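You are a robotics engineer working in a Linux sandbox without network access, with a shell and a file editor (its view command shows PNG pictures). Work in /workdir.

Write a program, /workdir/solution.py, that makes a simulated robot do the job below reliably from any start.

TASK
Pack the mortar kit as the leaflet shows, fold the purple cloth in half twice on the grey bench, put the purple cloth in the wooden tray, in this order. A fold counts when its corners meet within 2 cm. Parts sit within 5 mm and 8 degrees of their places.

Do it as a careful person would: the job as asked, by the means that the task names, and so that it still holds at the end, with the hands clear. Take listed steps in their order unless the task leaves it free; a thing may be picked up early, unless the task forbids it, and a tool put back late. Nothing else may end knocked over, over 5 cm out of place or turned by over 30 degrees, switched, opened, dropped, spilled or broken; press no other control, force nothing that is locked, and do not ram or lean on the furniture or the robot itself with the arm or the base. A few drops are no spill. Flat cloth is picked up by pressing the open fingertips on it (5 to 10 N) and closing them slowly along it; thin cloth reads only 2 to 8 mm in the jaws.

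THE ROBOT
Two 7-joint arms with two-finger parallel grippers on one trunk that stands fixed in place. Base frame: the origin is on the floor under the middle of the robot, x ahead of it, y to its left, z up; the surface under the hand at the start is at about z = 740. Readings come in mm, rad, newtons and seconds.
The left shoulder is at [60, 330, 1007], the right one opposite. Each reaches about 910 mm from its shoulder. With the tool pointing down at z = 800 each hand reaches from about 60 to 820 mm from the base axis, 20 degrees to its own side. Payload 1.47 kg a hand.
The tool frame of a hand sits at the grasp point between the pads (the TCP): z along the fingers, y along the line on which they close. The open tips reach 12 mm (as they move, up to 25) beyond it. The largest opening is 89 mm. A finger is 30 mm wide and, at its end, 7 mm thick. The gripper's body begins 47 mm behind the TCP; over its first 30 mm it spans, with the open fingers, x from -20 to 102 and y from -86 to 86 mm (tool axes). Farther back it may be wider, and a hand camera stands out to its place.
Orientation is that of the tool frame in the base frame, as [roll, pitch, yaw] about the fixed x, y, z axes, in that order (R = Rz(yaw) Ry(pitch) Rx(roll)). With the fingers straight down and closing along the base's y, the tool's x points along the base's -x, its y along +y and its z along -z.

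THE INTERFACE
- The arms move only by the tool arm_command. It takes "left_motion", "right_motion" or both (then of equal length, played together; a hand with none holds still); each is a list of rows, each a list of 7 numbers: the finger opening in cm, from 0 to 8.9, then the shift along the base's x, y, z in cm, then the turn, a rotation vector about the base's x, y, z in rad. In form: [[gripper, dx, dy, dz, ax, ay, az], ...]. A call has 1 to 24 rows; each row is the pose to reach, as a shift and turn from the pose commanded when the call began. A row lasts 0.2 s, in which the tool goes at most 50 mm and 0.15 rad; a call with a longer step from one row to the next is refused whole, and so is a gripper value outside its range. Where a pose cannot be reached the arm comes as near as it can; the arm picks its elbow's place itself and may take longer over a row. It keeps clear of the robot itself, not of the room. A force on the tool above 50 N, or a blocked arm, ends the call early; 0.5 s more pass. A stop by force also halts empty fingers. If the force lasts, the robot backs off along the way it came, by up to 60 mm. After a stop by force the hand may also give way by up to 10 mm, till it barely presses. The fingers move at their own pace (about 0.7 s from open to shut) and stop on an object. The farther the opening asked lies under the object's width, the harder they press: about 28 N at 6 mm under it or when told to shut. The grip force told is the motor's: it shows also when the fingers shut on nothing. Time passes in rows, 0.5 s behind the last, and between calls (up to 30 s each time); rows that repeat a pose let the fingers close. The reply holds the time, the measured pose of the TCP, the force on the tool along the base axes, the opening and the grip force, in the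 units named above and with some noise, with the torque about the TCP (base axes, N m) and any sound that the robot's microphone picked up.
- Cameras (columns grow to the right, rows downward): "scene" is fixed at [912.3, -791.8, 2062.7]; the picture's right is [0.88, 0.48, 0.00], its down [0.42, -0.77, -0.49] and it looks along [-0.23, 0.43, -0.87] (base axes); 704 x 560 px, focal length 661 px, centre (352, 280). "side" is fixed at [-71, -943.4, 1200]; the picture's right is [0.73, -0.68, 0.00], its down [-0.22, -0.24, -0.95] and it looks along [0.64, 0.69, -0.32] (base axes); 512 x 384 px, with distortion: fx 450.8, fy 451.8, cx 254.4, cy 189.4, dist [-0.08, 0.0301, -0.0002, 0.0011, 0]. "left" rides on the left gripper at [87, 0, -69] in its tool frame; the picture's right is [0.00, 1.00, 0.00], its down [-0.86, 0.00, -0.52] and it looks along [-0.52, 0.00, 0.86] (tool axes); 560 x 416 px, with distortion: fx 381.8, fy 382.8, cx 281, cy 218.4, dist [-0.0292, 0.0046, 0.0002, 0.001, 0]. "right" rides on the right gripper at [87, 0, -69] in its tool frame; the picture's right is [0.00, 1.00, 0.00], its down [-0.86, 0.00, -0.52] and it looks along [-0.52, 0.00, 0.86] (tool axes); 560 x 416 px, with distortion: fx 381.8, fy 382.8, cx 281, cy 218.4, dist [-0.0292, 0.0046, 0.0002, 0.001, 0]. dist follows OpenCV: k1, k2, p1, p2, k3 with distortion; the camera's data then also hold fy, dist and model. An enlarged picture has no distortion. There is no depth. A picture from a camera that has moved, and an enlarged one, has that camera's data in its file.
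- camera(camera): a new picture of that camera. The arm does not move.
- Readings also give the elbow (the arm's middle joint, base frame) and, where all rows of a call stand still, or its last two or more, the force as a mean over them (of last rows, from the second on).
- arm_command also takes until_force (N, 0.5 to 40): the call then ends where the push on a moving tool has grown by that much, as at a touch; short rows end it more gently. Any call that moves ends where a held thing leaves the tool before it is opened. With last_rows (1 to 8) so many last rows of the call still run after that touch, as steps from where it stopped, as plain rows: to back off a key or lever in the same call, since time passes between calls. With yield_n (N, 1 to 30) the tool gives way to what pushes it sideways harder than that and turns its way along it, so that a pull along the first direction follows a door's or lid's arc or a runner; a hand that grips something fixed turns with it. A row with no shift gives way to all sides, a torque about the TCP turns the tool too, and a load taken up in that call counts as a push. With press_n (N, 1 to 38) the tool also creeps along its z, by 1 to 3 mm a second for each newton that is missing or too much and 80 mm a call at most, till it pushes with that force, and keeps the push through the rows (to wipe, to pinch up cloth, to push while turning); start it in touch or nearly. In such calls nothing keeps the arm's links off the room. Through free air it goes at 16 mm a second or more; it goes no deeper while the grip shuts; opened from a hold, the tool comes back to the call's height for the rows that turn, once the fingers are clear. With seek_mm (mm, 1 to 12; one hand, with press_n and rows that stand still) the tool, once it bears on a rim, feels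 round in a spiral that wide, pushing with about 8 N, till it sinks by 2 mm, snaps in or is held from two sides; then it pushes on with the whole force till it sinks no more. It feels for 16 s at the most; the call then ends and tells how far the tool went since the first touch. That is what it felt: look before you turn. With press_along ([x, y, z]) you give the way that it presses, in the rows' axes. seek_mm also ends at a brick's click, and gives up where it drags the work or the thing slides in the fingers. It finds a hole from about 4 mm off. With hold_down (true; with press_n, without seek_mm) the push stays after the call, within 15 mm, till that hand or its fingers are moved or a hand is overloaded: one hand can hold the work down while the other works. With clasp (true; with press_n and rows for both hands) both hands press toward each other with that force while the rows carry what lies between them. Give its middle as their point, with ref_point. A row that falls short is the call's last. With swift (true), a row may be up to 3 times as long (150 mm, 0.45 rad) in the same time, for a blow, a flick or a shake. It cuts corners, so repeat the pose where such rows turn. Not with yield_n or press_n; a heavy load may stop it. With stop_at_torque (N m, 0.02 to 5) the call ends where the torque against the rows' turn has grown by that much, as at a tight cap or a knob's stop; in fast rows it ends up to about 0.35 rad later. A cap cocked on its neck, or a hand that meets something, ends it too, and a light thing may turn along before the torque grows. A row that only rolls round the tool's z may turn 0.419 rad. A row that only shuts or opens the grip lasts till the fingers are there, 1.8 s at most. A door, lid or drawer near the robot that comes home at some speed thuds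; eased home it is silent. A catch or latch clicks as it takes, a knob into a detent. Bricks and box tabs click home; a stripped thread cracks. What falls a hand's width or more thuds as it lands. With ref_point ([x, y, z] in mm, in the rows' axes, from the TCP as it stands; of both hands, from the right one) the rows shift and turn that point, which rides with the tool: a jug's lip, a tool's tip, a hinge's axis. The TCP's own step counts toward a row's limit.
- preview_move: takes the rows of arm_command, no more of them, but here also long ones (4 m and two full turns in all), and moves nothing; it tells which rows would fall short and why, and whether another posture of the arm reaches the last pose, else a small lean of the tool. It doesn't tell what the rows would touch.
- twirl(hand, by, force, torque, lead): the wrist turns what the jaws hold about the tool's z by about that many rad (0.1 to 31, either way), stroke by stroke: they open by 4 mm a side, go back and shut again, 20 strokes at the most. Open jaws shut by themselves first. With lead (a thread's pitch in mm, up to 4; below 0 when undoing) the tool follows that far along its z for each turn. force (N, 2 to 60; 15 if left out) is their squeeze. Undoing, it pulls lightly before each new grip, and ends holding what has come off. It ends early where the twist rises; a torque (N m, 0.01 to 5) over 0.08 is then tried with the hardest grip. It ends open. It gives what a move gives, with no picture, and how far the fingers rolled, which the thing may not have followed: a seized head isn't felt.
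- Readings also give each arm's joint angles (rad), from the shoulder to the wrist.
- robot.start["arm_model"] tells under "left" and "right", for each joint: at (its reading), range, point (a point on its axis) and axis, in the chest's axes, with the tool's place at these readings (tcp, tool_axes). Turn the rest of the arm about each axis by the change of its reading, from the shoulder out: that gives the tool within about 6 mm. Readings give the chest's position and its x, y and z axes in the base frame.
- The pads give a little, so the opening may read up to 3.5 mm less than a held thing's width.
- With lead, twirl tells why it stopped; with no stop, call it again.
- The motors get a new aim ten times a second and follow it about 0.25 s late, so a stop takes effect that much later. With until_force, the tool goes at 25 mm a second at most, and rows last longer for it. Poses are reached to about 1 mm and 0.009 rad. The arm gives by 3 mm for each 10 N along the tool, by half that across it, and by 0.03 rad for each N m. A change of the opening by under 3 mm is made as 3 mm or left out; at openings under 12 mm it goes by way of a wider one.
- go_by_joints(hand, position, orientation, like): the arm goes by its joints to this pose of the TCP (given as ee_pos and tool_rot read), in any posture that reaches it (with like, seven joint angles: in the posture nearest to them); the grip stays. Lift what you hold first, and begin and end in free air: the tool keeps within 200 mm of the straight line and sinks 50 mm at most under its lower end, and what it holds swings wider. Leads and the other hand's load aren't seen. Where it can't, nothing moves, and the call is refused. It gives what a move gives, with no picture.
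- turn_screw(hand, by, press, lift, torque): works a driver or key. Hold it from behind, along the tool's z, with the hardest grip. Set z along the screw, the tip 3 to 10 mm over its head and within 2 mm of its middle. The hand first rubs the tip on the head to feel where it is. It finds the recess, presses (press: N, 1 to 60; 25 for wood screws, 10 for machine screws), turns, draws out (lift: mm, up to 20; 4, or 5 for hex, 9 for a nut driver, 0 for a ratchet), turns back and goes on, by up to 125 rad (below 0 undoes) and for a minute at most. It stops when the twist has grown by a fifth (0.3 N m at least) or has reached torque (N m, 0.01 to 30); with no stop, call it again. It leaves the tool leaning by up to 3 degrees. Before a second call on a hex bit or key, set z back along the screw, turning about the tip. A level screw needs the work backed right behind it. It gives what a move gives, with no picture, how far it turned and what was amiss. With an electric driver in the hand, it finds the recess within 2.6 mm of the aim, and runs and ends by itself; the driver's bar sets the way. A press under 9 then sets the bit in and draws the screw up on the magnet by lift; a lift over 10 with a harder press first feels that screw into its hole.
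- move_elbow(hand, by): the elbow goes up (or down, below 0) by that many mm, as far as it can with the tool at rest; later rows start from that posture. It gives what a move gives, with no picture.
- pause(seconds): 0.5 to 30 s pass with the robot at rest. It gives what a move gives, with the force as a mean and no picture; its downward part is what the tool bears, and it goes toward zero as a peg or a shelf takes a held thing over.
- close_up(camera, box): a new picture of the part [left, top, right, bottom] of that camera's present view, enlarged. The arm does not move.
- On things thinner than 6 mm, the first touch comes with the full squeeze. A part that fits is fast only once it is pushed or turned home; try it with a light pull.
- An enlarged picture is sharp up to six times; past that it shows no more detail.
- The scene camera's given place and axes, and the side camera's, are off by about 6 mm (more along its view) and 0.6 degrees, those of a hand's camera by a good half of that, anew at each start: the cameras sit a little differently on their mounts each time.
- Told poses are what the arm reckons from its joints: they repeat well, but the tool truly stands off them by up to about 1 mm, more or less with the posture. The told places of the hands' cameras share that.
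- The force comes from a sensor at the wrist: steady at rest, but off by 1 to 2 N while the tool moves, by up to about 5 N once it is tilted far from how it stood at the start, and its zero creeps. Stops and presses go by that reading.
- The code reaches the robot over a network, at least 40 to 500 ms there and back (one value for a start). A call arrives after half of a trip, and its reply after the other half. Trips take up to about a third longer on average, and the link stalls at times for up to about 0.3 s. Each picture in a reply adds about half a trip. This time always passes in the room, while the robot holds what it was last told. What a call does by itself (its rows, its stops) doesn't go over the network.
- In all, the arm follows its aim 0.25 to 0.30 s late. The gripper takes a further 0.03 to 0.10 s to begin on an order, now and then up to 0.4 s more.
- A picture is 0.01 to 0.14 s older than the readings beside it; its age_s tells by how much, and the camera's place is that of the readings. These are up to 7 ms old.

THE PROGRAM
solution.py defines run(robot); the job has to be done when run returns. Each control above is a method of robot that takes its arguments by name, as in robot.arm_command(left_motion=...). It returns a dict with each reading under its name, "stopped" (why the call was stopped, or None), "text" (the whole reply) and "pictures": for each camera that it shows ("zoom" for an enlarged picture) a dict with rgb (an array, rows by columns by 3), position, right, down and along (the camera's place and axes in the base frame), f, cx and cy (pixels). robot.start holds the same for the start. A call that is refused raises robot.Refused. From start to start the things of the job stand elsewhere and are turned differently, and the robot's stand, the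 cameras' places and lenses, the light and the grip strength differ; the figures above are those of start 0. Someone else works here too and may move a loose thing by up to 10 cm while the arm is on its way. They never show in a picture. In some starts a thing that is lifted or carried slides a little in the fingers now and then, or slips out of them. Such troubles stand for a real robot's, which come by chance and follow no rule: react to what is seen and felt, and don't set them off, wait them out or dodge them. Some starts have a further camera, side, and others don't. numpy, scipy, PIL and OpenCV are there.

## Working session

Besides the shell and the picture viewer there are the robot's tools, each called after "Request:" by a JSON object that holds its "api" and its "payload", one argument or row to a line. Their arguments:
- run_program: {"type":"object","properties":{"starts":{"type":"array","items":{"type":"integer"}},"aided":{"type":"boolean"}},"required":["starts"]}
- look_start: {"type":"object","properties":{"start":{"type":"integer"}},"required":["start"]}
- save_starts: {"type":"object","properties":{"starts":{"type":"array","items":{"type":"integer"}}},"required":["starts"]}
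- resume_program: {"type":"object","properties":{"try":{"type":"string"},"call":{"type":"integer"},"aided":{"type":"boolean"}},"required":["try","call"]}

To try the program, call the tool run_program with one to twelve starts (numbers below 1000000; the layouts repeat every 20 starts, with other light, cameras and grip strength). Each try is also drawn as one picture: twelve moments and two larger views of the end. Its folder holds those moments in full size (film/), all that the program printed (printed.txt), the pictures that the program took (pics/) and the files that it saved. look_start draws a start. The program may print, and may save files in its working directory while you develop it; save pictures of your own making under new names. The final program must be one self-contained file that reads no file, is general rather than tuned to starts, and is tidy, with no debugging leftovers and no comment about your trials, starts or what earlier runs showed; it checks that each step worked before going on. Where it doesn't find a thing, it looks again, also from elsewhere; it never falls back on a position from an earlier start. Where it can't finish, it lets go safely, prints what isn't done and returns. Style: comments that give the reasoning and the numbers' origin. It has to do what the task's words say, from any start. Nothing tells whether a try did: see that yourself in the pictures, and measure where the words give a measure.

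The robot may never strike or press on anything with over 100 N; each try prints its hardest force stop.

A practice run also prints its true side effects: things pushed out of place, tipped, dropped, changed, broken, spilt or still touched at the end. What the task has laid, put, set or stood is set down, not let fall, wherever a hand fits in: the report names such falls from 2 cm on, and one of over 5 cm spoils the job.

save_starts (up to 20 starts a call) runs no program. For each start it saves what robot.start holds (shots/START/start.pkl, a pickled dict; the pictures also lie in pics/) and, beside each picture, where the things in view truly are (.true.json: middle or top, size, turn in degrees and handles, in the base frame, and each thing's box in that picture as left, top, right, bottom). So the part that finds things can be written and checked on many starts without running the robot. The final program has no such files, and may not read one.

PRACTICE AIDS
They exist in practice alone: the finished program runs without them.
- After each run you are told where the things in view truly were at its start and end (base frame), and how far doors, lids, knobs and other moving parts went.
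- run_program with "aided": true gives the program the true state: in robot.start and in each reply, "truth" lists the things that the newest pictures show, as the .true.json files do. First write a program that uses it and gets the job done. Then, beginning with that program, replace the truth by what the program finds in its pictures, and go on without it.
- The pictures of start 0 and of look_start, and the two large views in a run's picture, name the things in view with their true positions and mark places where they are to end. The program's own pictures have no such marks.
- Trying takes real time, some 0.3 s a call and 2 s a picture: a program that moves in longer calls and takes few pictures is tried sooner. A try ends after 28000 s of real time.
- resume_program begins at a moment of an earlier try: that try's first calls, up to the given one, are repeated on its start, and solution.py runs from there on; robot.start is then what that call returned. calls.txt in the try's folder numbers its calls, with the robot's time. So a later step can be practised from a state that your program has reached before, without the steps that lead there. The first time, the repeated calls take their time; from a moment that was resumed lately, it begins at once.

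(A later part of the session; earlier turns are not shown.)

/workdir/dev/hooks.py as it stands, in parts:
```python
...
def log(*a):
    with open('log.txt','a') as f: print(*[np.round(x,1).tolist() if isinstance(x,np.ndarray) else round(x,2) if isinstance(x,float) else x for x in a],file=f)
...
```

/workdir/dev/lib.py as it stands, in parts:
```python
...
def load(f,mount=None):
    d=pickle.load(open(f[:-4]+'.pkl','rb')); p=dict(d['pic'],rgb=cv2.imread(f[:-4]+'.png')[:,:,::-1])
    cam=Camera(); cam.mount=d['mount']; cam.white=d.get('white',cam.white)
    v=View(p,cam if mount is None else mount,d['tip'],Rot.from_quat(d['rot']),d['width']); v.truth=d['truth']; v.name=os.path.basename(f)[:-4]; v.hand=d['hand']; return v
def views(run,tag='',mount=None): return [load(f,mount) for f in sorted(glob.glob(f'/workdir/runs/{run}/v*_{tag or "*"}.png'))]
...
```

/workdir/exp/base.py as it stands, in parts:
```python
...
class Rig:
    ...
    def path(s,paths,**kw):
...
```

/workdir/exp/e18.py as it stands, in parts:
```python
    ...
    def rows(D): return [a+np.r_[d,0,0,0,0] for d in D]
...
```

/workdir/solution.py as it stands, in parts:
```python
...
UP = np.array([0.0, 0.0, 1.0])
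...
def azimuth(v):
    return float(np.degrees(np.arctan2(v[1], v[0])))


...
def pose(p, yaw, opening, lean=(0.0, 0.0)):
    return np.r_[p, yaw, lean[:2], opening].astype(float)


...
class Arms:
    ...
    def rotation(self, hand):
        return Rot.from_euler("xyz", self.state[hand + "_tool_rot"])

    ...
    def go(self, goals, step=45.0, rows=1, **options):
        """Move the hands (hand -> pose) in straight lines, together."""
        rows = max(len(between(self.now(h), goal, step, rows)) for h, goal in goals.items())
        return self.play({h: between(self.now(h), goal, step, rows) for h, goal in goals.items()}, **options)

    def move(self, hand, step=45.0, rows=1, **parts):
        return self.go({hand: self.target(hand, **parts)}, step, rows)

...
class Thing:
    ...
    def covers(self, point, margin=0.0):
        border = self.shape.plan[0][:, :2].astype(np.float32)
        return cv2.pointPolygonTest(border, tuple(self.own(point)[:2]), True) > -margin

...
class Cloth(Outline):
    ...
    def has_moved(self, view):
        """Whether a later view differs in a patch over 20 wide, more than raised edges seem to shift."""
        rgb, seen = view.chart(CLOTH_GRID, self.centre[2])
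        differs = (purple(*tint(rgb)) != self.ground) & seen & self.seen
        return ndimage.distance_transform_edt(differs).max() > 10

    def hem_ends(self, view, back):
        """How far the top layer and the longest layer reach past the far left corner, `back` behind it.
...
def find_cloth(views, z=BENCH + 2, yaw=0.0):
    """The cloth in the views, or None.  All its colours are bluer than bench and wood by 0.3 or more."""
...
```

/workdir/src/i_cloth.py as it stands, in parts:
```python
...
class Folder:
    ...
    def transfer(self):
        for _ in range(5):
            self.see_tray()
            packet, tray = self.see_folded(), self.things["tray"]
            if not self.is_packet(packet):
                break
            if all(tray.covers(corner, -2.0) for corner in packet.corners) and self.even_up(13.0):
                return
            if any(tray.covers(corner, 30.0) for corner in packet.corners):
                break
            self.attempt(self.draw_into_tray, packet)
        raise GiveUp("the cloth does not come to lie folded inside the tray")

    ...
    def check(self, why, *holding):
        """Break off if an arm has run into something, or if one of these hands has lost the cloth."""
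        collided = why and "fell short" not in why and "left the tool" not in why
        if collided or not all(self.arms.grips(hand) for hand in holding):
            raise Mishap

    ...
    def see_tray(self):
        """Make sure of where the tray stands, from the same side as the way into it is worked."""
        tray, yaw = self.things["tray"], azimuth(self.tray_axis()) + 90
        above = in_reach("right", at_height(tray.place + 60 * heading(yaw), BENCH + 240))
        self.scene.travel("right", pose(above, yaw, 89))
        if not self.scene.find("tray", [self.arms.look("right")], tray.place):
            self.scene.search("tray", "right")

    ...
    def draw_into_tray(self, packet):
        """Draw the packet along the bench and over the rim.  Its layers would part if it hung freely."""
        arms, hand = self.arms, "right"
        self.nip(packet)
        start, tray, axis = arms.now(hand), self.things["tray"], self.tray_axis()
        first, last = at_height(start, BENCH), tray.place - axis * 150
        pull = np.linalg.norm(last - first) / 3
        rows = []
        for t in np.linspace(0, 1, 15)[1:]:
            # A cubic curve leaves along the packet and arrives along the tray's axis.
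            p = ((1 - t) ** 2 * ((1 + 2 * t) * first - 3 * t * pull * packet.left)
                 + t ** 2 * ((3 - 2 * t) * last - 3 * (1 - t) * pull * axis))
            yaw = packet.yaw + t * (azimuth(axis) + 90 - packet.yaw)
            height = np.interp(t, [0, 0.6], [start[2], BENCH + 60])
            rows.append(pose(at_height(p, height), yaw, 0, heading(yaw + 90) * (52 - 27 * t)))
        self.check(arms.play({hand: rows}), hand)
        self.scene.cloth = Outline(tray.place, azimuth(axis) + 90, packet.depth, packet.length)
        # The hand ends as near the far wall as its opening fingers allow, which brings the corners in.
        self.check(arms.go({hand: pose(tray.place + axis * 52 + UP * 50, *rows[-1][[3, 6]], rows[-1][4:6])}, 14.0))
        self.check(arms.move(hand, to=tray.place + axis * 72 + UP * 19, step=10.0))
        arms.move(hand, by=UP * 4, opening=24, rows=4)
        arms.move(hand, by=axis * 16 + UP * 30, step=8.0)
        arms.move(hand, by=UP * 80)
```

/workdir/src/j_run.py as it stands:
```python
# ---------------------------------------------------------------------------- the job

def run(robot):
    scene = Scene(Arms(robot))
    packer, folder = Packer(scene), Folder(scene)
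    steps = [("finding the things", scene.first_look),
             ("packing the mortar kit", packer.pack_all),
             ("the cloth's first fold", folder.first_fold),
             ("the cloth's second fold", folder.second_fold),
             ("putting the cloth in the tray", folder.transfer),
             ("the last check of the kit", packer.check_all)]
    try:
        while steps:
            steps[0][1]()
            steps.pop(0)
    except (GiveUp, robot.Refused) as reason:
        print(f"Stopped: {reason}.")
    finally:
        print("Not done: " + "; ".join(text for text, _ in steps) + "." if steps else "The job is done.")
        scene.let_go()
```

```bash
cd /workdir && python - <<'E'
p='src/i_cloth.py'; s=open(p).read()
a='''        self.check(arms.go({hand: pose(tray.place + axis * 52 + UP * 50, *rows[-1][[3, 6]], rows[-1][4:6])}, 14.0))
'''
assert a in s
s=s.replace(a,'''        self.check(arms.move(hand, to=tray.place + axis * 52 + UP * 50, step=14.0))
''')
a='''            self.see_tray()
            packet, tray'''
assert a in s
s=s.replace(a,'''            if not self.things["tray"].covers(self.scene.cloth.centre):
                self.see_tray()
            packet, tray''')
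open(p,'w').write(s)
E
cat > /tmp/t4.py <<'E'
exec(open('/workdir/dev/lib.py').read())
for run in sorted(glob.glob('/workdir/runs/037_start*'))[:6]:
    run=os.path.basename(run); V=views(run,'see')
    a=find_cloth(V[:2]); b=find_cloth([V[2]]); c=find_cloth([V[-2]]); d=find_cloth([V[-1]],747,azimuth(V[-1].rotation.apply([1,0,0])))
    print(run,[(round(k.depth),round(k.length),round(k.square,2),k.whole) for k in (a,b,c,d)],d.hem_ends(V[-1],18),a.has_moved(V[0]),a.has_moved(V[2]))
E
python /tmp/t4.py; cat src/*.py dev/hooks.py dev/chooks.py > solution.py
```

```text
037_start40 [(280, 361, np.float64(0.97), True), (142, 366, np.float64(0.94), True), (149, 178, np.float64(0.94), True), (145, 176, np.float64(0.93), True)] (np.float64(-2.5), np.float64(0.5)) False True
037_start41 [(280, 361, np.float64(0.97), True), (141, 367, np.float64(0.94), True), (151, 179, np.float64(0.95), True), (145, 179, np.float64(0.92), True)] (np.float64(-3.5), np.float64(-1.5)) False True
037_start42 [(280, 360, np.float64(0.97), True), (141, 367, np.float64(0.94), True), (150, 179, np.float64(0.95), True), (147, 176, np.float64(0.93), True)] (np.float64(-3.5), np.float64(2.5)) False True
037_start43 [(281, 360, np.float64(0.98), True), (142, 366, np.float64(0.94), True), (145, 181, np.float64(0.93), True), (141, 177, np.float64(0.91), True)] (np.float64(-3.5), np.float64(-2.5)) False True
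037_start44 [(280, 362, np.float64(0.97), True), (142, 367, np.float64(0.95), True), (149, 182, np.float64(0.95), True), (145, 185, np.float64(0.94), True)] (np.float64(-19.0), np.float64(-1.0)) False True
037_start45 [(280, 360, np.float64(0.97), True), (141, 366, np.float64(0.95), True), (148, 179, np.float64(0.95), True), (145, 178, np.float64(0.93), True)] (np.float64(-3.5), np.float64(-1.5)) False True
```

Request:
{"api": "run_program", "payload": {
  "starts": [52,53,54,55,56,57,58,59,64,68,60,61],
  "aided": true
}}

```text
start 52: the program ran to its end; ended at 466 s after 222 calls; force stops 0; side effects: none; picture: runs/046_start52/film.png
truly, at the start (base frame, mm): brass mortar middle [585.0, 514.0, 762.0], turned 56.0 degrees; cup sieve middle [554.0, 342.0, 754.0], turned 91.0 degrees; knobbed cover middle [539.0, 223.0, 754.0], turned 62.0 degrees; brass pestle middle [431.0, 375.0, 751.0], turned -65.0 degrees; small brush middle [423.0, 216.0, 747.0], turned 9.0 degrees; powder scoop middle [458.0, 86.0, 748.0], turned -91.0 degrees; purple cloth middle [676.0, -19.0, 741.0], its own corners [[524.0, -201.0, 741.0], [807.0, -208.0, 741.0], [822.0, 155.0, 741.0], [539.0, 162.0, 741.0]], 100% lying open; grey bench top [720.0, 0.0, 740.0], turned -90.0 degrees; wipe tray top [682.0, -400.0, 745.0], turned -93.0 degrees
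truly, at the end (base frame, mm): brass mortar middle [737.0, 394.0, 774.0], turned 56.0 degrees; cup sieve middle [737.0, 395.0, 797.0], turned 11.0 degrees; knobbed cover middle [737.0, 394.0, 818.0], turned 62.0 degrees; brass pestle middle [740.0, 290.0, 770.0], turned -89.0 degrees; small brush middle [678.0, 318.0, 770.0], turned -89.0 degrees; powder scoop middle [625.0, 309.0, 771.0], turned -90.0 degrees; purple cloth middle [679.0, -398.0, 750.0], its own corners [[755.0, -316.0, 757.0], [748.0, -312.0, 752.0], [744.0, -311.0, 748.0], [743.0, -317.0, 746.0]], 27% lying open; grey bench top [720.0, 0.0, 740.0], turned -90.0 degrees; wipe tray top [682.0, -400.0, 745.0], turned -93.0 degrees; wooden tray middle [682.0, -400.0, 755.0], turned -93.0 degrees; kit board middle [687.0, 328.0, 754.0], turned -90.0 degrees
The job is done.

start 53: the program ran to its end; ended at 489 s after 249 calls; force stops 0; side effects: none; picture: runs/046_start53/film.png
truly, at the start (base frame, mm): brass mortar middle [377.0, 415.0, 762.0], turned 178.0 degrees; cup sieve middle [390.0, 298.0, 754.0], turned 89.0 degrees; knobbed cover middle [388.0, 495.0, 754.0], turned 169.0 degrees; brass pestle middle [250.0, 411.0, 751.0], turned 95.0 degrees; small brush middle [314.0, 242.0, 747.0], turned -103.0 degrees; powder scoop middle [241.0, 251.0, 748.0], turned -79.0 degrees; purple cloth middle [517.0, 7.0, 741.0], its own corners [[343.0, -155.0, 741.0], [623.0, -197.0, 741.0], [682.0, 162.0, 741.0], [402.0, 203.0, 741.0]], 100% lying open; grey bench top [570.0, 0.0, 740.0], turned -90.0 degrees; wipe tray top [551.0, -394.0, 745.0], turned -105.0 degrees; kit board middle [537.0, 328.0, 754.0], turned -90.0 degrees; kit leaflet middle [800.0, 321.0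, 873.0], turned -88.0 degrees
truly, at the end (base frame, mm): brass mortar middle [587.0, 393.0, 774.0], turned 178.0 degrees; cup sieve middle [586.0, 394.0, 797.0], turned 30.0 degrees; knobbed cover middle [585.0, 393.0, 818.0], turned 169.0 degrees; brass pestle middle [588.0, 292.0, 770.0], turned -90.0 degrees; small brush middle [528.0, 318.0, 770.0], turned -90.0 degrees; powder scoop middle [476.0, 309.0, 771.0], turned -90.0 degrees; purple cloth middle [549.0, -396.0, 750.0], its own corners [[632.0, -327.0, 756.0], [630.0, -323.0, 753.0], [634.0, -324.0, 747.0], [631.0, -333.0, 746.0]], 27% lying open; grey bench top [570.0, 0.0, 740.0], turned -90.0 degrees; wipe tray top [551.0, -394.0, 745.0], turned -105.0 degrees; wooden tray middle [551.0, -394.0, 755.0], turned -105.0 degrees; kit board middle [537.0, 328.0, 754.0], turned -90.0 degrees
The job is done.

start 54: the program ran to its end; ended at 545 s after 252 calls; force stops 0; side effects: none; picture: runs/046_start54/film.png
truly, at the start (base frame, mm): brass mortar middle [638.0, 470.0, 762.0], turned 99.0 degrees; cup sieve middle [415.0, 199.0, 754.0], turned -25.0 degrees; knobbed cover middle [399.0, 486.0, 754.0], turned -56.0 degrees; brass pestle middle [493.0, 373.0, 751.0], turned 80.0 degrees; small brush middle [528.0, 205.0, 747.0], turned 165.0 degrees; powder scoop middle [429.0, -17.0, 748.0], turned 137.0 degrees; purple cloth middle [665.0, -69.0, 741.0], its own corners [[507.0, -245.0, 741.0], [789.0, -263.0, 741.0], [817.0, 100.0, 741.0], [534.0, 117.0, 741.0]], 100% lying open; grey bench top [720.0, -50.0, 740.0], turned -90.0 degrees; wipe tray top [719.0, -460.0, 745.0], turned -103.0 degrees; kit board middle [687.0, 278.0, 754.0], turned -90.0 degrees
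truly, at the end (base frame, mm): brass mortar middle [737.0, 344.0, 774.0], turned 99.0 degrees; cup sieve middle [737.0, 344.0, 797.0], turned -30.0 degrees; knobbed cover middle [737.0, 344.0, 818.0], turned -56.0 degrees; brass pestle middle [739.0, 241.0, 770.0], turned -90.0 degrees; small brush middle [678.0, 269.0, 770.0], turned -90.0 degrees; powder scoop middle [626.0, 260.0, 771.0], turned -90.0 degrees; purple cloth middle [710.0, -460.0, 750.0], its own corners [[795.0, -385.0, 756.0], [786.0, -379.0, 752.0], [781.0, -378.0, 748.0], [780.0, -385.0, 746.0]], 27% lying open; grey bench top [720.0, -50.0, 740.0], turned -90.0 degrees; wipe tray top [719.0, -460.0, 745.0], turned -103.0 degrees; wooden tray middle [719.0, -460.0, 755.0], turned -103.0 degrees; kit board middle [687.0, 278.0, 754.0], turned -90.0 degrees
The job is done.

start 55: the program ran to its end; ended at 490 s after 234 calls; force stops 0; side effects: none; picture: runs/046_start55/film.png
truly, at the start (base frame, mm): brass mortar middle [337.0, 468.0, 762.0], turned -6.0 degrees; cup sieve middle [515.0, 455.0, 754.0], turned 116.0 degrees; knobbed cover middle [415.0, 151.0, 754.0], turned 178.0 degrees; brass pestle middle [416.0, 332.0, 751.0], turned 128.0 degrees; small brush middle [305.0, 149.0, 747.0], turned 94.0 degrees; powder scoop middle [379.0, 33.0, 748.0], turned 115.0 degrees; purple cloth middle [564.0, -79.0, 741.0], its own corners [[404.0, -253.0, 741.0], [685.0, -274.0, 741.0], [718.0, 88.0, 741.0], [435.0, 108.0, 741.0]], 100% lying open; grey bench top [620.0, -50.0, 740.0], turned -90.0 degrees; wipe tray top [545.0, -453.0, 745.0], turned -119.0 degrees; kit board middle [587.0, 278.0, 754.0], turned -90.0 degrees; wooden tray middle [545.0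, -453.0, 755.0], turned -119.0 degrees
truly, at the end (base frame, mm): brass mortar middle [638.0, 344.0, 774.0], turned -6.0 degrees; cup sieve middle [637.0, 343.0, 797.0], turned 117.0 degrees; knobbed cover middle [637.0, 343.0, 818.0], turned 178.0 degrees; brass pestle middle [640.0, 238.0, 770.0], turned 90.0 degrees; small brush middle [579.0, 269.0, 770.0], turned -90.0 degrees; powder scoop middle [525.0, 259.0, 771.0], turned -90.0 degrees; purple cloth middle [548.0, -452.0, 750.0], its own corners [[649.0, -407.0, 756.0], [647.0, -408.0, 749.0], [650.0, -409.0, 748.0], [646.0, -415.0, 746.0]], 27% lying open; grey bench top [620.0, -50.0, 740.0], turned -90.0 degrees; wipe tray top [545.0, -453.0, 745.0], turned -119.0 degrees; wooden tray middle [545.0, -453.0, 755.0], turned -119.0 degrees; kit board middle [587.0, 278.0, 754.0], turned -90.0 degrees
The job is done.

start 56: the program ran to its end; ended at 516 s after 230 calls; force stops 0; side effects: none; picture: runs/046_start56/film.png
truly, at the start (base frame, mm): brass mortar middle [458.0, 472.0, 762.0], turned -68.0 degrees; cup sieve middle [437.0, 280.0, 754.0], turned 90.0 degrees; knobbed cover middle [346.0, 174.0, 754.0], turned 167.0 degrees; brass pestle middle [378.0, 336.0, 751.0], turned 83.0 degrees; small brush middle [292.0, 335.0, 747.0], turned 119.0 degrees; powder scoop middle [369.0, 0.0, 748.0], turned -2.0 degrees; purple cloth middle [578.0, -48.0, 741.0], its own corners [[411.0, -216.0, 741.0], [692.0, -248.0, 741.0], [738.0, 113.0, 741.0], [457.0, 144.0, 741.0]], 100% lying open; grey bench top [620.0, -50.0, 740.0], turned -90.0 degrees; wipe tray top [618.0, -420.0, 745.0], turned -105.0 degrees; kit board middle [587.0, 278.0, 754.0], turned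 -90.0 degrees; wooden tray middle [618.0, -420.0, 755.0], turned -105.0 degrees
truly, at the end (base frame, mm): brass mortar middle [637.0, 344.0, 774.0], turned -68.0 degrees; cup sieve middle [637.0, 343.0, 797.0], turned 30.0 degrees; knobbed cover middle [637.0, 344.0, 818.0], turned 167.0 degrees; brass pestle middle [640.0, 239.0, 770.0], turned -90.0 degrees; small brush middle [578.0, 269.0, 770.0], turned -90.0 degrees; powder scoop middle [526.0, 261.0, 771.0], turned -90.0 degrees; purple cloth middle [618.0, -419.0, 750.0], its own corners [[706.0, -356.0, 757.0], [701.0, -352.0, 751.0], [707.0, -352.0, 748.0], [704.0, -357.0, 746.0]], 27% lying open; grey bench top [620.0, -50.0, 740.0], turned -90.0 degrees; wipe tray top [618.0, -420.0, 745.0], turned -105.0 degrees; wooden tray middle [618.0, -420.0, 755.0], turned -105.0 degrees; kit board middle [587.0, 277.0, 754.0], turned -90.0 degrees
The job is done.

start 57: the program ran to its end; ended at 515 s after 235 calls; force stops 0; side effects: none; picture: runs/046_start57/film.png
truly, at the start (base frame, mm): brass mortar middle [390.0, 412.0, 762.0], turned 37.0 degrees; cup sieve middle [493.0, 412.0, 754.0], turned 82.0 degrees; knobbed cover middle [485.0, 306.0, 754.0], turned 95.0 degrees; brass pestle middle [371.0, 556.0, 751.0], turned -144.0 degrees; small brush middle [385.0, 299.0, 747.0], turned -51.0 degrees; powder scoop middle [411.0, 108.0, 748.0], turned 49.0 degrees; purple cloth middle [636.0, 29.0, 741.0], its own corners [[483.0, -152.0, 741.0], [766.0, -161.0, 741.0], [783.0, 202.0, 741.0], [499.0, 210.0, 741.0]], 100% lying open; grey bench top [670.0, 50.0, 740.0], turned -90.0 degrees; wipe tray top [673.0, -351.0, 745.0], turned -74.0 degrees; kit board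 middle [637.0, 378.0, 754.0], turned -90.0 degrees; wooden tray middle [673.0, -351.0, 755.0], turned -74.0 degrees
truly, at the end (base frame, mm): brass mortar middle [687.0, 444.0, 774.0], turned 37.0 degrees; cup sieve middle [687.0, 444.0, 797.0], turned 22.0 degrees; knobbed cover middle [687.0, 444.0, 818.0], turned 95.0 degrees; brass pestle middle [690.0, 340.0, 770.0], turned -90.0 degrees; small brush middle [628.0, 370.0, 770.0], turned -90.0 degrees; powder scoop middle [574.0, 361.0, 771.0], turned -90.0 degrees; purple cloth middle [666.0, -359.0, 751.0], its own corners [[700.0, -258.0, 759.0], [697.0, -256.0, 751.0], [695.0, -251.0, 748.0], [701.0, -262.0, 746.0]], 27% lying open; grey bench top [670.0, 50.0, 740.0], turned -90.0 degrees; wipe tray top [673.0, -351.0, 745.0], turned -74.0 degrees; wooden tray middle [673.0, -351.0, 755.0], turned -74.0 degrees; kit board middle [637.0, 378.0, 754.0], turned -90.0 degrees
The job is done.

start 58: the program ran to its end; ended at 478 s after 226 calls; force stops 0; side effects: none; picture: runs/046_start58/film.png
truly, at the start (base frame, mm): brass mortar middle [508.0, 440.0, 762.0], turned -49.0 degrees; cup sieve middle [313.0, 455.0, 754.0], turned 15.0 degrees; knobbed cover middle [275.0, 67.0, 754.0], turned 180.0 degrees; brass pestle middle [352.0, 337.0, 751.0], turned 118.0 degrees; small brush middle [373.0, 164.0, 747.0], turned -122.0 degrees; powder scoop middle [304.0, -77.0, 748.0], turned -157.0 degrees; purple cloth middle [515.0, -119.0, 741.0], its own corners [[357.0, -295.0, 741.0], [639.0, -313.0, 741.0], [667.0, 50.0, 741.0], [384.0, 67.0, 741.0]], 100% lying open; grey bench top [570.0, -100.0, 740.0], turned -90.0 degrees; wipe tray top [411.0, -502.0,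 745.0], turned -66.0 degrees; kit board middle [537.0, 228.0, 754.0], turned -90.0 degrees; kit leaflet middle [753.0, 283.0, 873.0], turned -94.0 degrees; wooden tray middle [411.0, -502.0, 755.0], turned -66.0 degrees
truly, at the end (base frame, mm): brass mortar middle [588.0, 294.0, 774.0], turned -49.0 degrees; cup sieve middle [587.0, 295.0, 797.0], turned 14.0 degrees; knobbed cover middle [588.0, 294.0, 818.0], turned 173.0 degrees; brass pestle middle [590.0, 189.0, 770.0], turned 90.0 degrees; small brush middle [528.0, 220.0, 770.0], turned -90.0 degrees; powder scoop middle [476.0, 209.0, 771.0], turned -90.0 degrees; purple cloth middle [414.0, -498.0, 750.0], its own corners [[441.0, -390.0, 755.0], [439.0, -393.0, 751.0], [441.0, -391.0, 748.0], [443.0, -397.0, 746.0]], 27% lying open; grey bench top [570.0, -100.0, 740.0], turned -90.0 degrees; wipe tray top [411.0, -502.0, 745.0], turned -66.0 degrees; wooden tray middle [411.0, -502.0, 755.0], turned -66.0 degrees; kit board middle [537.0, 228.0, 754.0], turned -90.0 degrees; kit leaflet middle [753.0, 283.0, 873.0], turned -94.0 degrees
The job is done.

start 59: the program ran to its end; ended at 507 s after 226 calls; force stops 0; side effects: none; picture: runs/046_start59/film.png
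truly, at the start (base frame, mm): brass mortar middle [446.0, 418.0, 762.0], turned 20.0 degrees; cup sieve middle [393.0, 317.0, 754.0], turned 90.0 degrees; knobbed cover middle [434.0, 240.0, 754.0], turned 85.0 degrees; brass pestle middle [363.0, 476.0, 751.0], turned -90.0 degrees; small brush middle [313.0, 196.0, 747.0], turned -64.0 degrees; powder scoop middle [342.0, -1.0, 748.0], turned -173.0 degrees; purple cloth middle [567.0, -1.0, 741.0], its own corners [[399.0, -168.0, 741.0], [680.0, -201.0, 741.0], [728.0, 159.0, 741.0], [446.0, 191.0, 741.0]], 100% lying open; grey bench top [620.0, 0.0, 740.0], turned -90.0 degrees; wipe tray top [531.0, -381.0, 745.0], turned -115.0 degrees; kit board middle [587.0, 328.0, 754.0], turned -90.0 degrees; wooden tray middle [531.0, -381.0, 755.0], turned -115.0 degrees
truly, at the end (base frame, mm): brass mortar middle [636.0, 395.0, 774.0], turned -25.0 degrees; cup sieve middle [636.0, 394.0, 797.0], turned 85.0 degrees; knobbed cover middle [637.0, 395.0, 818.0], turned 84.0 degrees; brass pestle middle [639.0, 289.0, 770.0], turned 91.0 degrees; small brush middle [578.0, 319.0, 770.0], turned -90.0 degrees; powder scoop middle [524.0, 310.0, 771.0], turned -90.0 degrees; purple cloth middle [514.0, -373.0, 750.0], its own corners [[605.0, -311.0, 758.0], [599.0, -301.0, 752.0], [599.0, -303.0, 748.0], [596.0, -313.0, 746.0]], 27% lying open; grey bench top [620.0, 0.0, 740.0], turned -90.0 degrees; wipe tray top [531.0, -381.0, 745.0], turned -115.0 degrees; wooden tray middle [531.0, -381.0, 755.0], turned -115.0 degrees; kit board middle [587.0, 328.0, 754.0], turned -90.0 degrees
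The job is done.

start 64: the program ran to its end; ended at 456 s after 236 calls; force stops 0; side effects: none; picture: runs/046_start64/film.png
truly, at the start (base frame, mm): brass mortar middle [533.0, 458.0, 762.0], turned 109.0 degrees; cup sieve middle [337.0, 235.0, 754.0], turned -91.0 degrees; knobbed cover middle [378.0, 127.0, 754.0], turned -105.0 degrees; brass pestle middle [368.0, 399.0, 751.0], turned 16.0 degrees; small brush middle [279.0, 122.0, 747.0], turned 77.0 degrees; powder scoop middle [337.0, -7.0, 748.0], turned 92.0 degrees; purple cloth middle [531.0, -132.0, 741.0], its own corners [[360.0, -297.0, 741.0], [640.0, -333.0, 741.0], [694.0, 25.0, 741.0], [413.0, 63.0, 741.0]], 100% lying open; grey bench top [570.0, -100.0, 740.0], turned -90.0 degrees; wipe tray top [475.0, -450.0, 745.0], turned -80.0 degrees; kit board middle [537.0, 228.0, 754.0], turned -90.0 degrees; wooden tray middle [475.0, -450.0, 755.0], turned -80.0 degrees
truly, at the end (base frame, mm): brass mortar middle [587.0, 294.0, 774.0], turned 102.0 degrees; cup sieve middle [587.0, 294.0, 797.0], turned -91.0 degrees; knobbed cover middle [587.0, 294.0, 818.0], turned -104.0 degrees; brass pestle middle [590.0, 190.0, 770.0], turned -90.0 degrees; small brush middle [529.0, 219.0, 770.0], turned -90.0 degrees; powder scoop middle [476.0, 209.0, 771.0], turned -90.0 degrees; purple cloth middle [468.0, -446.0, 750.0], its own corners [[511.0, -342.0, 755.0], [511.0, -344.0, 751.0], [514.0, -347.0, 748.0], [515.0, -354.0, 746.0]], 27% lying open; grey bench top [570.0, -100.0, 740.0], turned -90.0 degrees; wipe tray top [467.0, -448.0, 745.0], turned -77.0 degrees; wooden tray middle [467.0, -448.0, 755.0], turned -77.0 degrees; kit board middle [537.0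, 228.0, 754.0], turned -90.0 degrees
The job is done.

start 68: the program ran to its end; ended at 447 s after 225 calls; force stops 0; side effects: none; picture: runs/046_start68/film.png
truly, at the start (base frame, mm): brass mortar middle [469.0, 489.0, 762.0], turned 50.0 degrees; cup sieve middle [410.0, 322.0, 754.0], turned 80.0 degrees; knobbed cover middle [425.0, 239.0, 754.0], turned 88.0 degrees; brass pestle middle [389.0, 463.0, 751.0], turned -92.0 degrees; small brush middle [337.0, 242.0, 747.0], turned 85.0 degrees; powder scoop middle [335.0, 117.0, 748.0], turned -145.0 degrees; purple cloth middle [578.0, -1.0, 741.0], its own corners [[412.0, -170.0, 741.0], [693.0, -201.0, 741.0], [738.0, 160.0, 741.0], [456.0, 190.0, 741.0]], 100% lying open; grey bench top [620.0, 0.0, 740.0], turned -90.0 degrees; wipe tray top [612.0, -380.0, 745.0], turned -97.0 degrees; kit board middle [587.0, 328.0, 754.0], turned -90.0 degrees; wooden tray middle [612.0, -380.0, 755.0], turned -97.0 degrees
truly, at the end (base frame, mm): brass mortar middle [637.0, 394.0, 774.0], turned 50.0 degrees; cup sieve middle [637.0, 394.0, 797.0], turned 80.0 degrees; knobbed cover middle [638.0, 394.0, 818.0], turned 88.0 degrees; brass pestle middle [640.0, 289.0, 770.0], turned 90.0 degrees; small brush middle [578.0, 319.0, 770.0], turned -90.0 degrees; powder scoop middle [524.0, 310.0, 771.0], turned -90.0 degrees; purple cloth middle [610.0, -378.0, 750.0], its own corners [[691.0, -299.0, 756.0], [684.0, -298.0, 752.0], [686.0, -298.0, 748.0], [684.0, -305.0, 746.0]], 27% lying open; grey bench top [620.0, 0.0, 740.0], turned -90.0 degrees; wipe tray top [612.0, -380.0, 745.0], turned -97.0 degrees; wooden tray middle [612.0, -380.0, 755.0], turned -97.0 degrees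; kit board middle [587.0, 327.0, 754.0], turned -90.0 degrees
The job is done.

start 60: the program ran to its end; ended at 469 s after 226 calls; force stops 0; side effects: none; picture: runs/046_start60/film.png
truly, at the start (base frame, mm): brass mortar middle [434.0, 241.0, 762.0], turned 142.0 degrees; cup sieve middle [331.0, 285.0, 754.0], turned 136.0 degrees; knobbed cover middle [491.0, 107.0, 754.0], turned -13.0 degrees; brass pestle middle [478.0, 424.0, 751.0], turned -36.0 degrees; small brush middle [374.0, 84.0, 747.0], turned -93.0 degrees; powder scoop middle [374.0, -205.0, 748.0], turned -124.0 degrees; purple cloth middle [615.0, -169.0, 741.0], its own corners [[456.0, -346.0, 741.0], [739.0, -363.0, 741.0], [767.0, -1.0, 741.0], [484.0, 17.0, 741.0]], 100% lying open; grey bench top [670.0, -150.0, 740.0], turned -90.0 degrees; wipe tray top [592.0, -495.0, 745.0], turned -97.0 degrees; kit board middle [637.0, 178.0, 754.0], turned -90.0 degrees; wooden tray middle [592.0, -495.0, 755.0], turned -97.0 degrees
truly, at the end (base frame, mm): brass mortar middle [687.0, 245.0, 774.0], turned 142.0 degrees; cup sieve middle [686.0, 244.0, 797.0], turned 136.0 degrees; knobbed cover middle [687.0, 244.0, 818.0], turned -13.0 degrees; brass pestle middle [690.0, 141.0, 770.0], turned -90.0 degrees; small brush middle [627.0, 170.0, 770.0], turned -90.0 degrees; powder scoop middle [575.0, 159.0, 771.0], turned -90.0 degrees; purple cloth middle [592.0, -495.0, 750.0], its own corners [[671.0, -417.0, 755.0], [666.0, -414.0, 753.0], [666.0, -414.0, 748.0], [665.0, -420.0, 746.0]], 27% lying open; grey bench top [670.0, -150.0, 740.0], turned -90.0 degrees; wipe tray top [592.0, -495.0, 745.0], turned -97.0 degrees; wooden tray middle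 [592.0, -495.0, 755.0], turned -97.0 degrees
The job is done.

start 61: the program ran to its end; ended at 542 s after 241 calls; force stops 0; side effects: none; picture: runs/046_start61/film.png
truly, at the start (base frame, mm): brass mortar middle [526.0, 528.0, 762.0], turned -14.0 degrees; cup sieve middle [450.0, 276.0, 754.0], turned 8.0 degrees; knobbed cover middle [378.0, 105.0, 754.0], turned 73.0 degrees; brass pestle middle [371.0, 436.0, 751.0], turned -60.0 degrees; small brush middle [315.0, 214.0, 747.0], turned 116.0 degrees; powder scoop middle [346.0, -62.0, 748.0], turned -166.0 degrees; purple cloth middle [565.0, -69.0, 741.0], its own corners [[407.0, -245.0, 741.0], [689.0, -263.0, 741.0], [717.0, 100.0, 741.0], [434.0, 117.0, 741.0]], 100% lying open; grey bench top [620.0, -50.0, 740.0], turned -90.0 degrees; wipe tray top [612.0, -449.0, 745.0], turned -116.0 degrees; kit board middle [587.0, 278.0, 754.0], turned -90.0 degrees; wooden tray middle [612.0, -449.0, 755.0], turned -116.0 degrees
truly, at the end (base frame, mm): brass mortar middle [637.0, 344.0, 774.0], turned -14.0 degrees; cup sieve middle [636.0, 344.0, 797.0], turned -67.0 degrees; knobbed cover middle [636.0, 344.0, 818.0], turned 73.0 degrees; brass pestle middle [640.0, 240.0, 770.0], turned -90.0 degrees; small brush middle [578.0, 269.0, 770.0], turned -90.0 degrees; powder scoop middle [525.0, 260.0, 771.0], turned -90.0 degrees; purple cloth middle [613.0, -436.0, 750.0], its own corners [[709.0, -386.0, 763.0], [704.0, -388.0, 754.0], [706.0, -378.0, 746.0], [704.0, -380.0, 746.0]], 28% lying open; grey bench top [620.0, -50.0, 740.0], turned -90.0 degrees; wipe tray top [612.0, -449.0, 745.0], turned -116.0 degrees; wooden tray middle [612.0, -449.0, 755.0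], turned -116.0 degrees; kit board middle [587.0, 278.0, 754.0], turned -90.0 degrees
The job is done.
```

```bash
cd /workdir; cat > my/cl.sh <<'E'
#!/bin/bash
# compact cloth log of a run
for d in /workdir/runs/$1_start*; do echo "== ${d##*start} $(grep -cE 'STOP' $d/log.txt) stops, $(grep -cE 'NONE|NOT FOUND|seated False' $d/log.txt) misses; moved $(grep has_moved $d/log.txt | awk '{printf "%.0f ", $3}') exp $(grep 'hem_ends 18' $d/log.txt | awk '{printf "%s ", $4}') nip $(grep ' nip ' $d/log.txt | awk '{printf "%s ", $3}') slow $(grep SLOW $d/log.txt | awk '{printf "%s:%s ", $2,$3}')"; grep SPREAD $d/log.txt | sed -E 's/.*size ([0-9]+ [0-9]+).*SPREAD ([0-9]+ \[\[.*\]\]).*/   \1 S\2/' | tr -d ',' | uniq; done
E
chmod +x my/cl.sh; my/cl.sh 046; grep -h "find tray" runs/046_*/log.txt | cut -c1-100 | sed -n '2~2p'
```

```text
== 52 2 stops, 0 misses; moved 1 1 1 6  exp -0.5 5.0  nip 11.3  slow 41:36.6 
   151 180 S15 [[6 10 9] [6 8 6] [2 5 2]]
   150 181 S15 [[6 10 9] [6 8 6] [2 5 2]]
   150 175 S16 [[12 2 11] [5 5 6] [1 6 2]]
== 53 0 stops, 0 misses; moved 1 1 1 4  exp 3.0 3.0  nip 3.9  slow 39:36.6 441:7.5 
   148 183 S11 [[1 2 10] [-1 8 7] [3 5 2]]
   146 182 S11 [[1 2 10] [-1 8 7] [3 5 2]]
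   143 180 S12 [[-1 6 10] [-3 9 7] [1 9 1]]
== 54 2 stops, 1 misses; moved 1 1 1 5  exp 0.0 5.0  nip 10.4  slow 42:37.2 
   151 178 S14 [[7 7 10] [5 7 6] [2 5 2]]
   150 179 S14 [[7 7 10] [5 7 6] [2 5 2]]
   147 176 S18 [[15 2 10] [5 7 6] [0 7 2]]
== 55 0 stops, 0 misses; moved 1 1 1 6  exp -1.0 1.0  nip 9.9  slow 40:36.9 438:7.2 
   143 181 S14 [[-2 10 10] [-1 8 2] [3 5 2]]
   144 181 S14 [[-2 10 10] [-1 8 2] [3 5 2]]
   144 181 S13 [[-2 8 10] [-3 7 3] [0 7 2]]
== 56 0 stops, 0 misses; moved 1 1 1 6  exp -0.5 4.5  nip 10.8  slow 42:37.1 
   148 179 S16 [[-7 8 12] [-5 7 4] [3 5 2]]
   144 180 S11 [[2 2 11] [-4 4 5] [1 6 2]]
== 57 0 stops, 0 misses; moved 1 1 1 5  exp -1.0 5.5  nip 6.6  slow 46:37.0 
   148 177 S12 [[-2 5 11] [-1 7 5] [3 6 2]]
   148 178 S12 [[-2 5 11] [-1 7 5] [3 6 2]]
   142 176 S14 [[0 4 13] [-2 7 5] [-2 12 2]]
== 58 0 stops, 0 misses; moved 1 1 1 6  exp -0.5 0.5  nip 11.6  slow 41:36.9 
   143 182 S16 [[-2 13 9] [0 8 3] [2 5 2]]
   145 181 S16 [[-2 13 9] [0 8 3] [2 5 2]]
   143 180 S12 [[1 7 9] [-2 5 5] [0 6 2]]
== 59 0 stops, 0 misses; moved 1 1 2 6  exp 0.0 7.0  nip 6.0  slow 46:37.4 453:8.1 
   150 182 S14 [[3 9 10] [2 9 5] [3 5 2]]
   150 183 S14 [[3 9 10] [2 9 5] [3 5 2]]
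   148 178 S15 [[8 4 12] [0 12 6] [0 10 2]]
== 60 0 stops, 0 misses; moved 1 1 1 6  exp -0.5 3.0  nip 10.9  slow 40:36.9 
   146 182 S14 [[-1 12 8] [2 7 3] [4 5 2]]
   145 176 S11 [[6 4 9] [0 6 7] [0 6 2]]
== 61 0 stops, 0 misses; moved 1 1 1 5  exp 1.5 21.0 13.5 7.0  nip 3.1  slow 45:37.3 264:7.9 455:7.8 
   146 181 S13 [[-2 7 11] [-1 8 8] [2 5 2]]
   143 184 S23 [[11 -14 11] [6 -10 6] [2 5 1]]
   142 182 S19 [[9 -7 13] [5 -9 4] [1 6 2]]
   145 180 S19 [[7 -4 17] [3 -7 8] [1 3 0]]
== 64 0 stops, 0 misses; moved 1 1 2 6  exp 0.0 -0.5  nip 11.2  slow 37:36.7 
   143 182 S18 [[-2 15 9] [0 11 3] [2 5 2]]
   143 182 S16 [[-1 13 9] [-2 11 5] [0 7 2]]
== 68 0 stops, 0 misses; moved 1 1 1 6  exp -0.5 1.0  nip 11.2  slow 39:36.4 
   147 183 S16 [[-1 13 9] [2 8 3] [4 5 2]]
   147 182 S16 [[-1 13 9] [2 8 3] [4 5 2]]
   147 180 S14 [[6 7 10] [-1 7 6] [1 7 2]]
402 find tray err [-1.5, 0.9, 0.0] 0.01 z 740.0 tilt 0 score 0.63
422 find tray err [0.1, 0.3, 0.0] -0.3 z 740.0 tilt 0 score 0.61
475 find tray err [4.2, -0.9, 0.0] 0.26 z 740.0 tilt 0 score 0.65
419 find tray err [0.3, -0.5, 0.0] -0.19 z 740.0 tilt 0 score 0.61
447 find tray err [-0.7, -0.8, 0.0] 0.44 z 740.0 tilt 0 score 0.62
451 find tray err [-0.2, -0.1, 0.0] 0.13 z 740.0 tilt 0 score 0.57
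415 find tray err [-0.7, -0.3, 0.0] -0.13 z 740.0 tilt 0 score 0.6
433 find tray err [-0.8, 1.0, 0.0] -0.18 z 740.0 tilt 0 score 0.6
404 find tray err [-0.0, -0.7, 0.0] 0.01 z 740.0 tilt 0 score 0.59
434 find tray err [-1.4, -1.4, 0.0] 0.07 z 740.0 tilt 0 score 0.6
397 find tray err [1.8, -0.7, 0.0] -0.14 z 740.0 tilt 0 score 0.6
385 find tray err [-0.6, 0.4, 0.0] -0.32 z 740.0 tilt 0 score 0.62
```

```bash
cd /workdir && grep -h SLOW runs/046_start{52,53,55,59,61}/log.txt | cut -c1-260; grep -hE "STOP|NONE|NOT FOUND|seated False" runs/046_start{52,54}/log.txt | cut -c1-200; for s in 52 53 54 55 56 57 58 59 60 61 64 68; do grep -B2 " nip " runs/046_start$s/log.txt | grep -v SLOW | tr '\n' ' ' | cut -c1-200; echo; done; tail -22 runs/046_start64/log.txt | cut -c1-160 | grep -v touch; grep -E "strip_place|find tray" runs/046_start64/log.txt
```

```text
SLOW 41 36.6 26 {'left': [0.14, -0.2, -0.23, 1.99, -0.04, 1.34, 1.49]} [[-0.0, 0.61, 0.04, 1.45, -0.03, 1.08, -1.52]]
SLOW 39 36.6 26 {'left': [0.14, -0.2, -0.23, 1.99, -0.05, 1.34, 1.5]} [[0.24, 0.14, -0.21, 2.14, 0.04, 0.86, -1.57]]
SLOW 441 7.5 8 {'right': [-0.04, 0.55, 0.46, 2.17, 1.42, 0.62, -0.93]} [[-0.04, 0.56, 0.45, 2.16, 1.42, 0.62, -0.94]]
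SLOW 40 36.9 27 {'left': [0.13, -0.19, -0.22, 1.99, -0.04, 1.34, 1.49]} [[0.22, 0.3, -0.1, 1.92, 0.04, 0.92, -1.47]]
SLOW 438 7.2 8 {'right': [-0.07, 0.55, 0.35, 2.13, 1.32, 0.72, -0.9]} [[-0.07, 0.56, 0.35, 2.13, 1.32, 0.72, -0.91]]
SLOW 46 37.4 27 {'left': [0.13, -0.2, -0.23, 1.99, -0.04, 1.34, 1.49]} [[0.13, 0.29, -0.1, 1.94, 0.03, 0.92, -1.56]]
SLOW 453 8.1 8 {'right': [-0.02, 0.54, 0.56, 2.21, 1.54, 0.52, -0.98]} [[-0.02, 0.56, 0.56, 2.21, 1.55, 0.52, -1.0]]
SLOW 45 37.3 26 {'left': [0.15, -0.19, -0.24, 1.99, -0.04, 1.35, 1.48]} [[0.19, 0.3, -0.06, 1.92, 0.02, 0.92, -1.45]]
SLOW 264 7.9 12 {'left': [0.08, 0.3, 0.05, 1.98, -0.01, 0.85, 1.71]} [[0.52, 0.26, 0.45, 2.15, -0.16, 0.77, 1.33]]
SLOW 455 7.8 8 {'right': [-0.12, 0.58, 0.43, 2.12, 1.28, 0.69, -0.88]} [[-0.12, 0.58, 0.42, 2.11, 1.28, 0.68, -0.88]]
STOP 138.6 stopped in row 8 (left hand): the held thing left the tool; the commanded pose is now the measured o ('left', [738.0, 394.0, 810.0], [737.0, 394.0, 792.0, -90.0], [-0.1, 0.9, -0.0, 1.1, 0.0
STOP 402.4 fell short ('right', [735.0, -389.0, 977.0], [741.0, -403.0, 980.0, -3.0], [-0.1, 1.0, -0.1, 0.4, 0.0, 1.7, -0.0])
224 seated False [0.4, -0.6, 2.2]
STOP 303.0 stopped in row 6 (left hand): the held thing left the tool; the commanded pose is now the measured o ('left', [463.0, 22.0, 761.0], [624.0, 274.0, 787.0, 90.0], [0.5, 0.4, 0.1, 2.1, -0.1, 0
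STOP 475.2 fell short ('right', [728.0, -448.0, 975.0], [736.0, -466.0, 980.0, -13.0], [-0.2, 1.0, -0.1, 0.4, 0.1, 1.7, 0.0])
   touch [528.5, 20.1, 744.3] True    touch [526.0, -63.0, 755.7] True 430 nip 11.3 [-0.1, 0.6, 0.5, 2.1, 1.2, 0.7, -0.9] 

   touch [491.5, -25.2, 755.5] True 454 nip 3.9 [-0.0, 0.6, 0.5, 2.2, 1.4, 0.6, -0.9] 

   touch [534.0, 9.6, 744.8] True    touch [530.6, -72.8, 755.7] True 506 nip 10.4 [-0.2, 0.6, 0.5, 2.1, 1.2, 0.6, -0.8] 

   touch [519.9, -75.4, 755.8] True 451 nip 9.9 [-0.1, 0.6, 0.3, 2.1, 1.3, 0.7, -0.9] 

   touch [502.9, 37.4, 744.6] True    touch [495.7, -45.5, 755.9] True 476 nip 10.8 [-0.1, 0.5, 0.4, 2.2, 1.5, 0.6, -1.0] 

   touch [518.7, 39.1, 744.0] True    touch [512.7, -42.9, 755.2] True 478 nip 6.6 [-0.1, 0.6, 0.5, 2.1, 1.4, 0.6, -0.9] 

   touch [419.1, -40.4, 744.2] True    touch [419.0, -121.9, 756.0] True 441 nip 11.6 [0.2, 0.3, -0.1, 2.5, 1.5, 0.9, -1.1] 

   touch [457.4, 12.0, 755.7] True 466 nip 6.0 [-0.0, 0.6, 0.6, 2.2, 1.6, 0.5, -1.0] 

   touch [525.2, -57.5, 744.3] True    touch [523.0, -137.5, 755.7] True 433 nip 10.9 [-0.1, 0.5, 0.2, 2.1, 1.2, 0.9, -0.9] 

   touch [521.4, -67.0, 755.9] True 469 nip 3.1 [-0.1, 0.6, 0.4, 2.1, 1.3, 0.7, -0.9] 

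   touch [444.8, -30.5, 744.3] True    touch [443.2, -114.4, 756.6] True 422 nip 11.2 [0.1, 0.4, 0.1, 2.4, 1.4, 0.9, -1.1] 

   touch [484.4, 59.9, 743.7] True    touch [483.7, -21.8, 755.6] True 410 nip 11.2 [-0.1, 0.6, 0.5, 2.2, 1.4, 0.6, -0.9] 

364 pinch [7.2]
392 see seen [439.8, -15.8] yaw -0.79 size 143 182 sq 0.92 SPREAD 18 [[-2, 15, 9], [0, 11, 3], [2, 5, 2]] err [-3.2, 11.2] nose -180.67
   hem_ends 18 exposure 0.0
393 even_up True
397 find tray err [1.8, -0.7, 0.0] -0.14 z 740.0 tilt 0 score 0.6
400 see seen [439.2, -15.2] yaw -0.47 size 143 182 sq 0.92 SPREAD 18 [[-2, 15, 9], [0, 11, 3], [2, 5, 2]] err [-4.1, 12.2] nose -179.31
   has_moved False 6.0
422 nip 11.2 [0.1, 0.4, 0.1, 2.4, 1.4, 0.9, -1.1]
436 see seen [462.2, -446.0] yaw 11.9 size 143 182 sq 0.92 SPREAD 16 [[-1, 13, 9], [-2, 11, 5], [0, 7, 2]] err [-2.1, 8.4] nose -181.23
   hem_ends 18 exposure -0.5
438 even_up True
448 move_board board err [0.0, -0.0, 0.0] 0.01 z 740.0 tilt 0 score 1.0
448 measure_board board err [0.0, -0.0, 0.0] 0.01 z 740.0 tilt 0 score 1.0 [-3.1, 2.6, 1.6]
448 seated True [0.6, -0.6, 0.4]
448 seated True [0.7, 0.0, 0.3]
448 seated True [1.1, -0.6, 1.0]
448 seated True [0.6, 1.0, -0.5]
455 check_all
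456 let_go
16 find tray err [1.6, -1.3, 0.0] 0.02 z 740.0 tilt 0 score 0.58
310 strip_place [505.0, -115.0] from [527.8, -135.0] front 252.57
397 find tray err [1.8, -0.7, 0.0] -0.14 z 740.0 tilt 0 score 0.6
```

```bash
cd /workdir && python - <<'E'
import glob,pickle
last=None
for f in sorted(glob.glob('runs/046_start64/v*.pkl')):
    d=pickle.load(open(f,'rb')); t=d['truth'].get('wooden tray')
    if t: print(f[-22:],round(d['t']),t['centre'],t['yaw'])
E
grep -B3 -A6 "seated False" runs/046_start54/log.txt | cut -c1-140; sed -n '/strip_place/,/pinch/p' runs/046_start64/log.txt
```

```text
tart64/v000_survey.pkl 5 [475.0, -450.0, 755.0] -80.0
tart64/v002_survey.pkl 11 [475.0, -450.0, 755.0] -80.0
tart64/v004_survey.pkl 16 [475.0, -450.0, 755.0] -80.0
tart64/v005_survey.pkl 26 [475.0, -450.0, 755.0] -80.0
tart64/v006_survey.pkl 28 [475.0, -450.0, 755.0] -80.0
tart64/v007_survey.pkl 31 [475.0, -450.0, 755.0] -80.0
tart64/v008_survey.pkl 35 [475.0, -450.0, 755.0] -80.0
tart64/v009_survey.pkl 37 [475.0, -450.0, 755.0] -80.0
v010_measure_board.pkl 74 [475.0, -450.0, 755.0] -80.0
v011_measure_board.pkl 81 [475.0, -450.0, 755.0] -80.0
64/v012_hover_over.pkl 88 [475.0, -450.0, 755.0] -80.0
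64/v013_hover_over.pkl 98 [475.0, -450.0, 755.0] -80.0
64/v014_hover_over.pkl 100 [475.0, -450.0, 755.0] -80.0
start64/v015_place.pkl 109 [475.0, -450.0, 755.0] -80.0
64/v016_hover_over.pkl 121 [475.0, -450.0, 755.0] -80.0
64/v017_hover_over.pkl 124 [475.0, -450.0, 755.0] -80.0
64/v018_hover_over.pkl 127 [475.0, -450.0, 755.0] -80.0
start64/v019_place.pkl 137 [475.0, -450.0, 755.0] -80.0
64/v020_hover_over.pkl 149 [475.0, -450.0, 755.0] -80.0
64/v021_hover_over.pkl 152 [475.0, -450.0, 755.0] -80.0
64/v022_hover_over.pkl 156 [475.0, -450.0, 755.0] -80.0
start64/v023_place.pkl 167 [475.0, -450.0, 755.0] -80.0
64/v024_hover_over.pkl 177 [475.0, -450.0, 755.0] -80.0
64/v025_hover_over.pkl 180 [475.0, -450.0, 755.0] -80.0
64/v026_hover_over.pkl 185 [475.0, -450.0, 755.0] -80.0
start64/v027_place.pkl 198 [475.0, -450.0, 755.0] -80.0
64/v028_hover_over.pkl 210 [475.0, -450.0, 755.0] -80.0
64/v029_hover_over.pkl 213 [475.0, -450.0, 755.0] -80.0
64/v030_hover_over.pkl 218 [475.0, -450.0, 755.0] -80.0
start64/v031_place.pkl 231 [475.0, -450.0, 755.0] -80.0
64/v032_hover_over.pkl 241 [475.0, -450.0, 755.0] -80.0
64/v033_hover_over.pkl 244 [475.0, -450.0, 755.0] -80.0
64/v034_hover_over.pkl 253 [475.0, -450.0, 755.0] -80.0
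start64/v035_place.pkl 268 [475.0, -450.0, 755.0] -80.0
64/v036_hover_over.pkl 278 [475.0, -450.0, 755.0] -80.0
64/v037_hover_over.pkl 281 [475.0, -450.0, 755.0] -80.0
v038_measure_board.pkl 291 [475.0, -450.0, 755.0] -80.0
v039_measure_board.pkl 298 [475.0, -450.0, 755.0] -80.0
6_start64/v040_see.pkl 310 [475.0, -450.0, 755.0] -80.0
6_start64/v041_see.pkl 310 [475.0, -450.0, 755.0] -80.0
t64/v042_<genexpr>.pkl 313 [475.0, -450.0, 755.0] -80.0
t64/v043_<genexpr>.pkl 313 [475.0, -450.0, 755.0] -80.0
6_start64/v044_see.pkl 348 [467.0, -448.0, 755.0] -77.0
6_start64/v045_see.pkl 348 [467.0, -448.0, 755.0] -77.0
6_start64/v046_see.pkl 355 [467.0, -448.0, 755.0] -77.0
t64/v047_<genexpr>.pkl 358 [467.0, -448.0, 755.0] -77.0
rt64/v051_see_tray.pkl 397 [467.0, -448.0, 755.0] -77.0
t64/v053_<genexpr>.pkl 403 [467.0, -448.0, 755.0] -77.0
6_start64/v054_see.pkl 436 [467.0, -448.0, 755.0] -77.0
art64/v055_even_up.pkl 438 [467.0, -448.0, 755.0] -77.0
v056_measure_board.pkl 442 [467.0, -448.0, 755.0] -77.0
v057_measure_board.pkl 448 [467.0, -448.0, 755.0] -77.0
208 move_board board err [-0.4, -0.2, 0.0] 0.09 z 740.0 tilt 0 score 0.51
   touch [739.2, 240.6, 768.5] True
224 find pestle err [-0.3, -1.2, 2.2] 0.01 z 759.0 tilt 0 score 0.71
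224 seated False [0.4, -0.6, 2.2]
   touch [740.3, 239.9, 768.3] False
232 pick pestle True -89.99 14.8
235 in_hand slide [-0.0, 0.0, 0.0] pestle err [-0.3, -0.4, 2.7] 0.09 z 782.0 tilt 0 score 1.0
235 move_board board err [-0.4, -0.6, 0.0] -0.02 z 740.0 tilt 0 score 0.52
   touch [739.0, 239.2, 768.7] True
251 find pestle err [0.2, -1.5, 2.2] 0.12 z 759.0 tilt 0 score 0.7
310 strip_place [505.0, -115.0] from [527.8, -135.0] front 252.57
   has_moved False 1.0
   has_moved False 1.0
   touch [552.4, 32.1, 739.2] True
   touch [503.2, -302.9, 740.9] True
324 pinch [2.4, 2.4]
```

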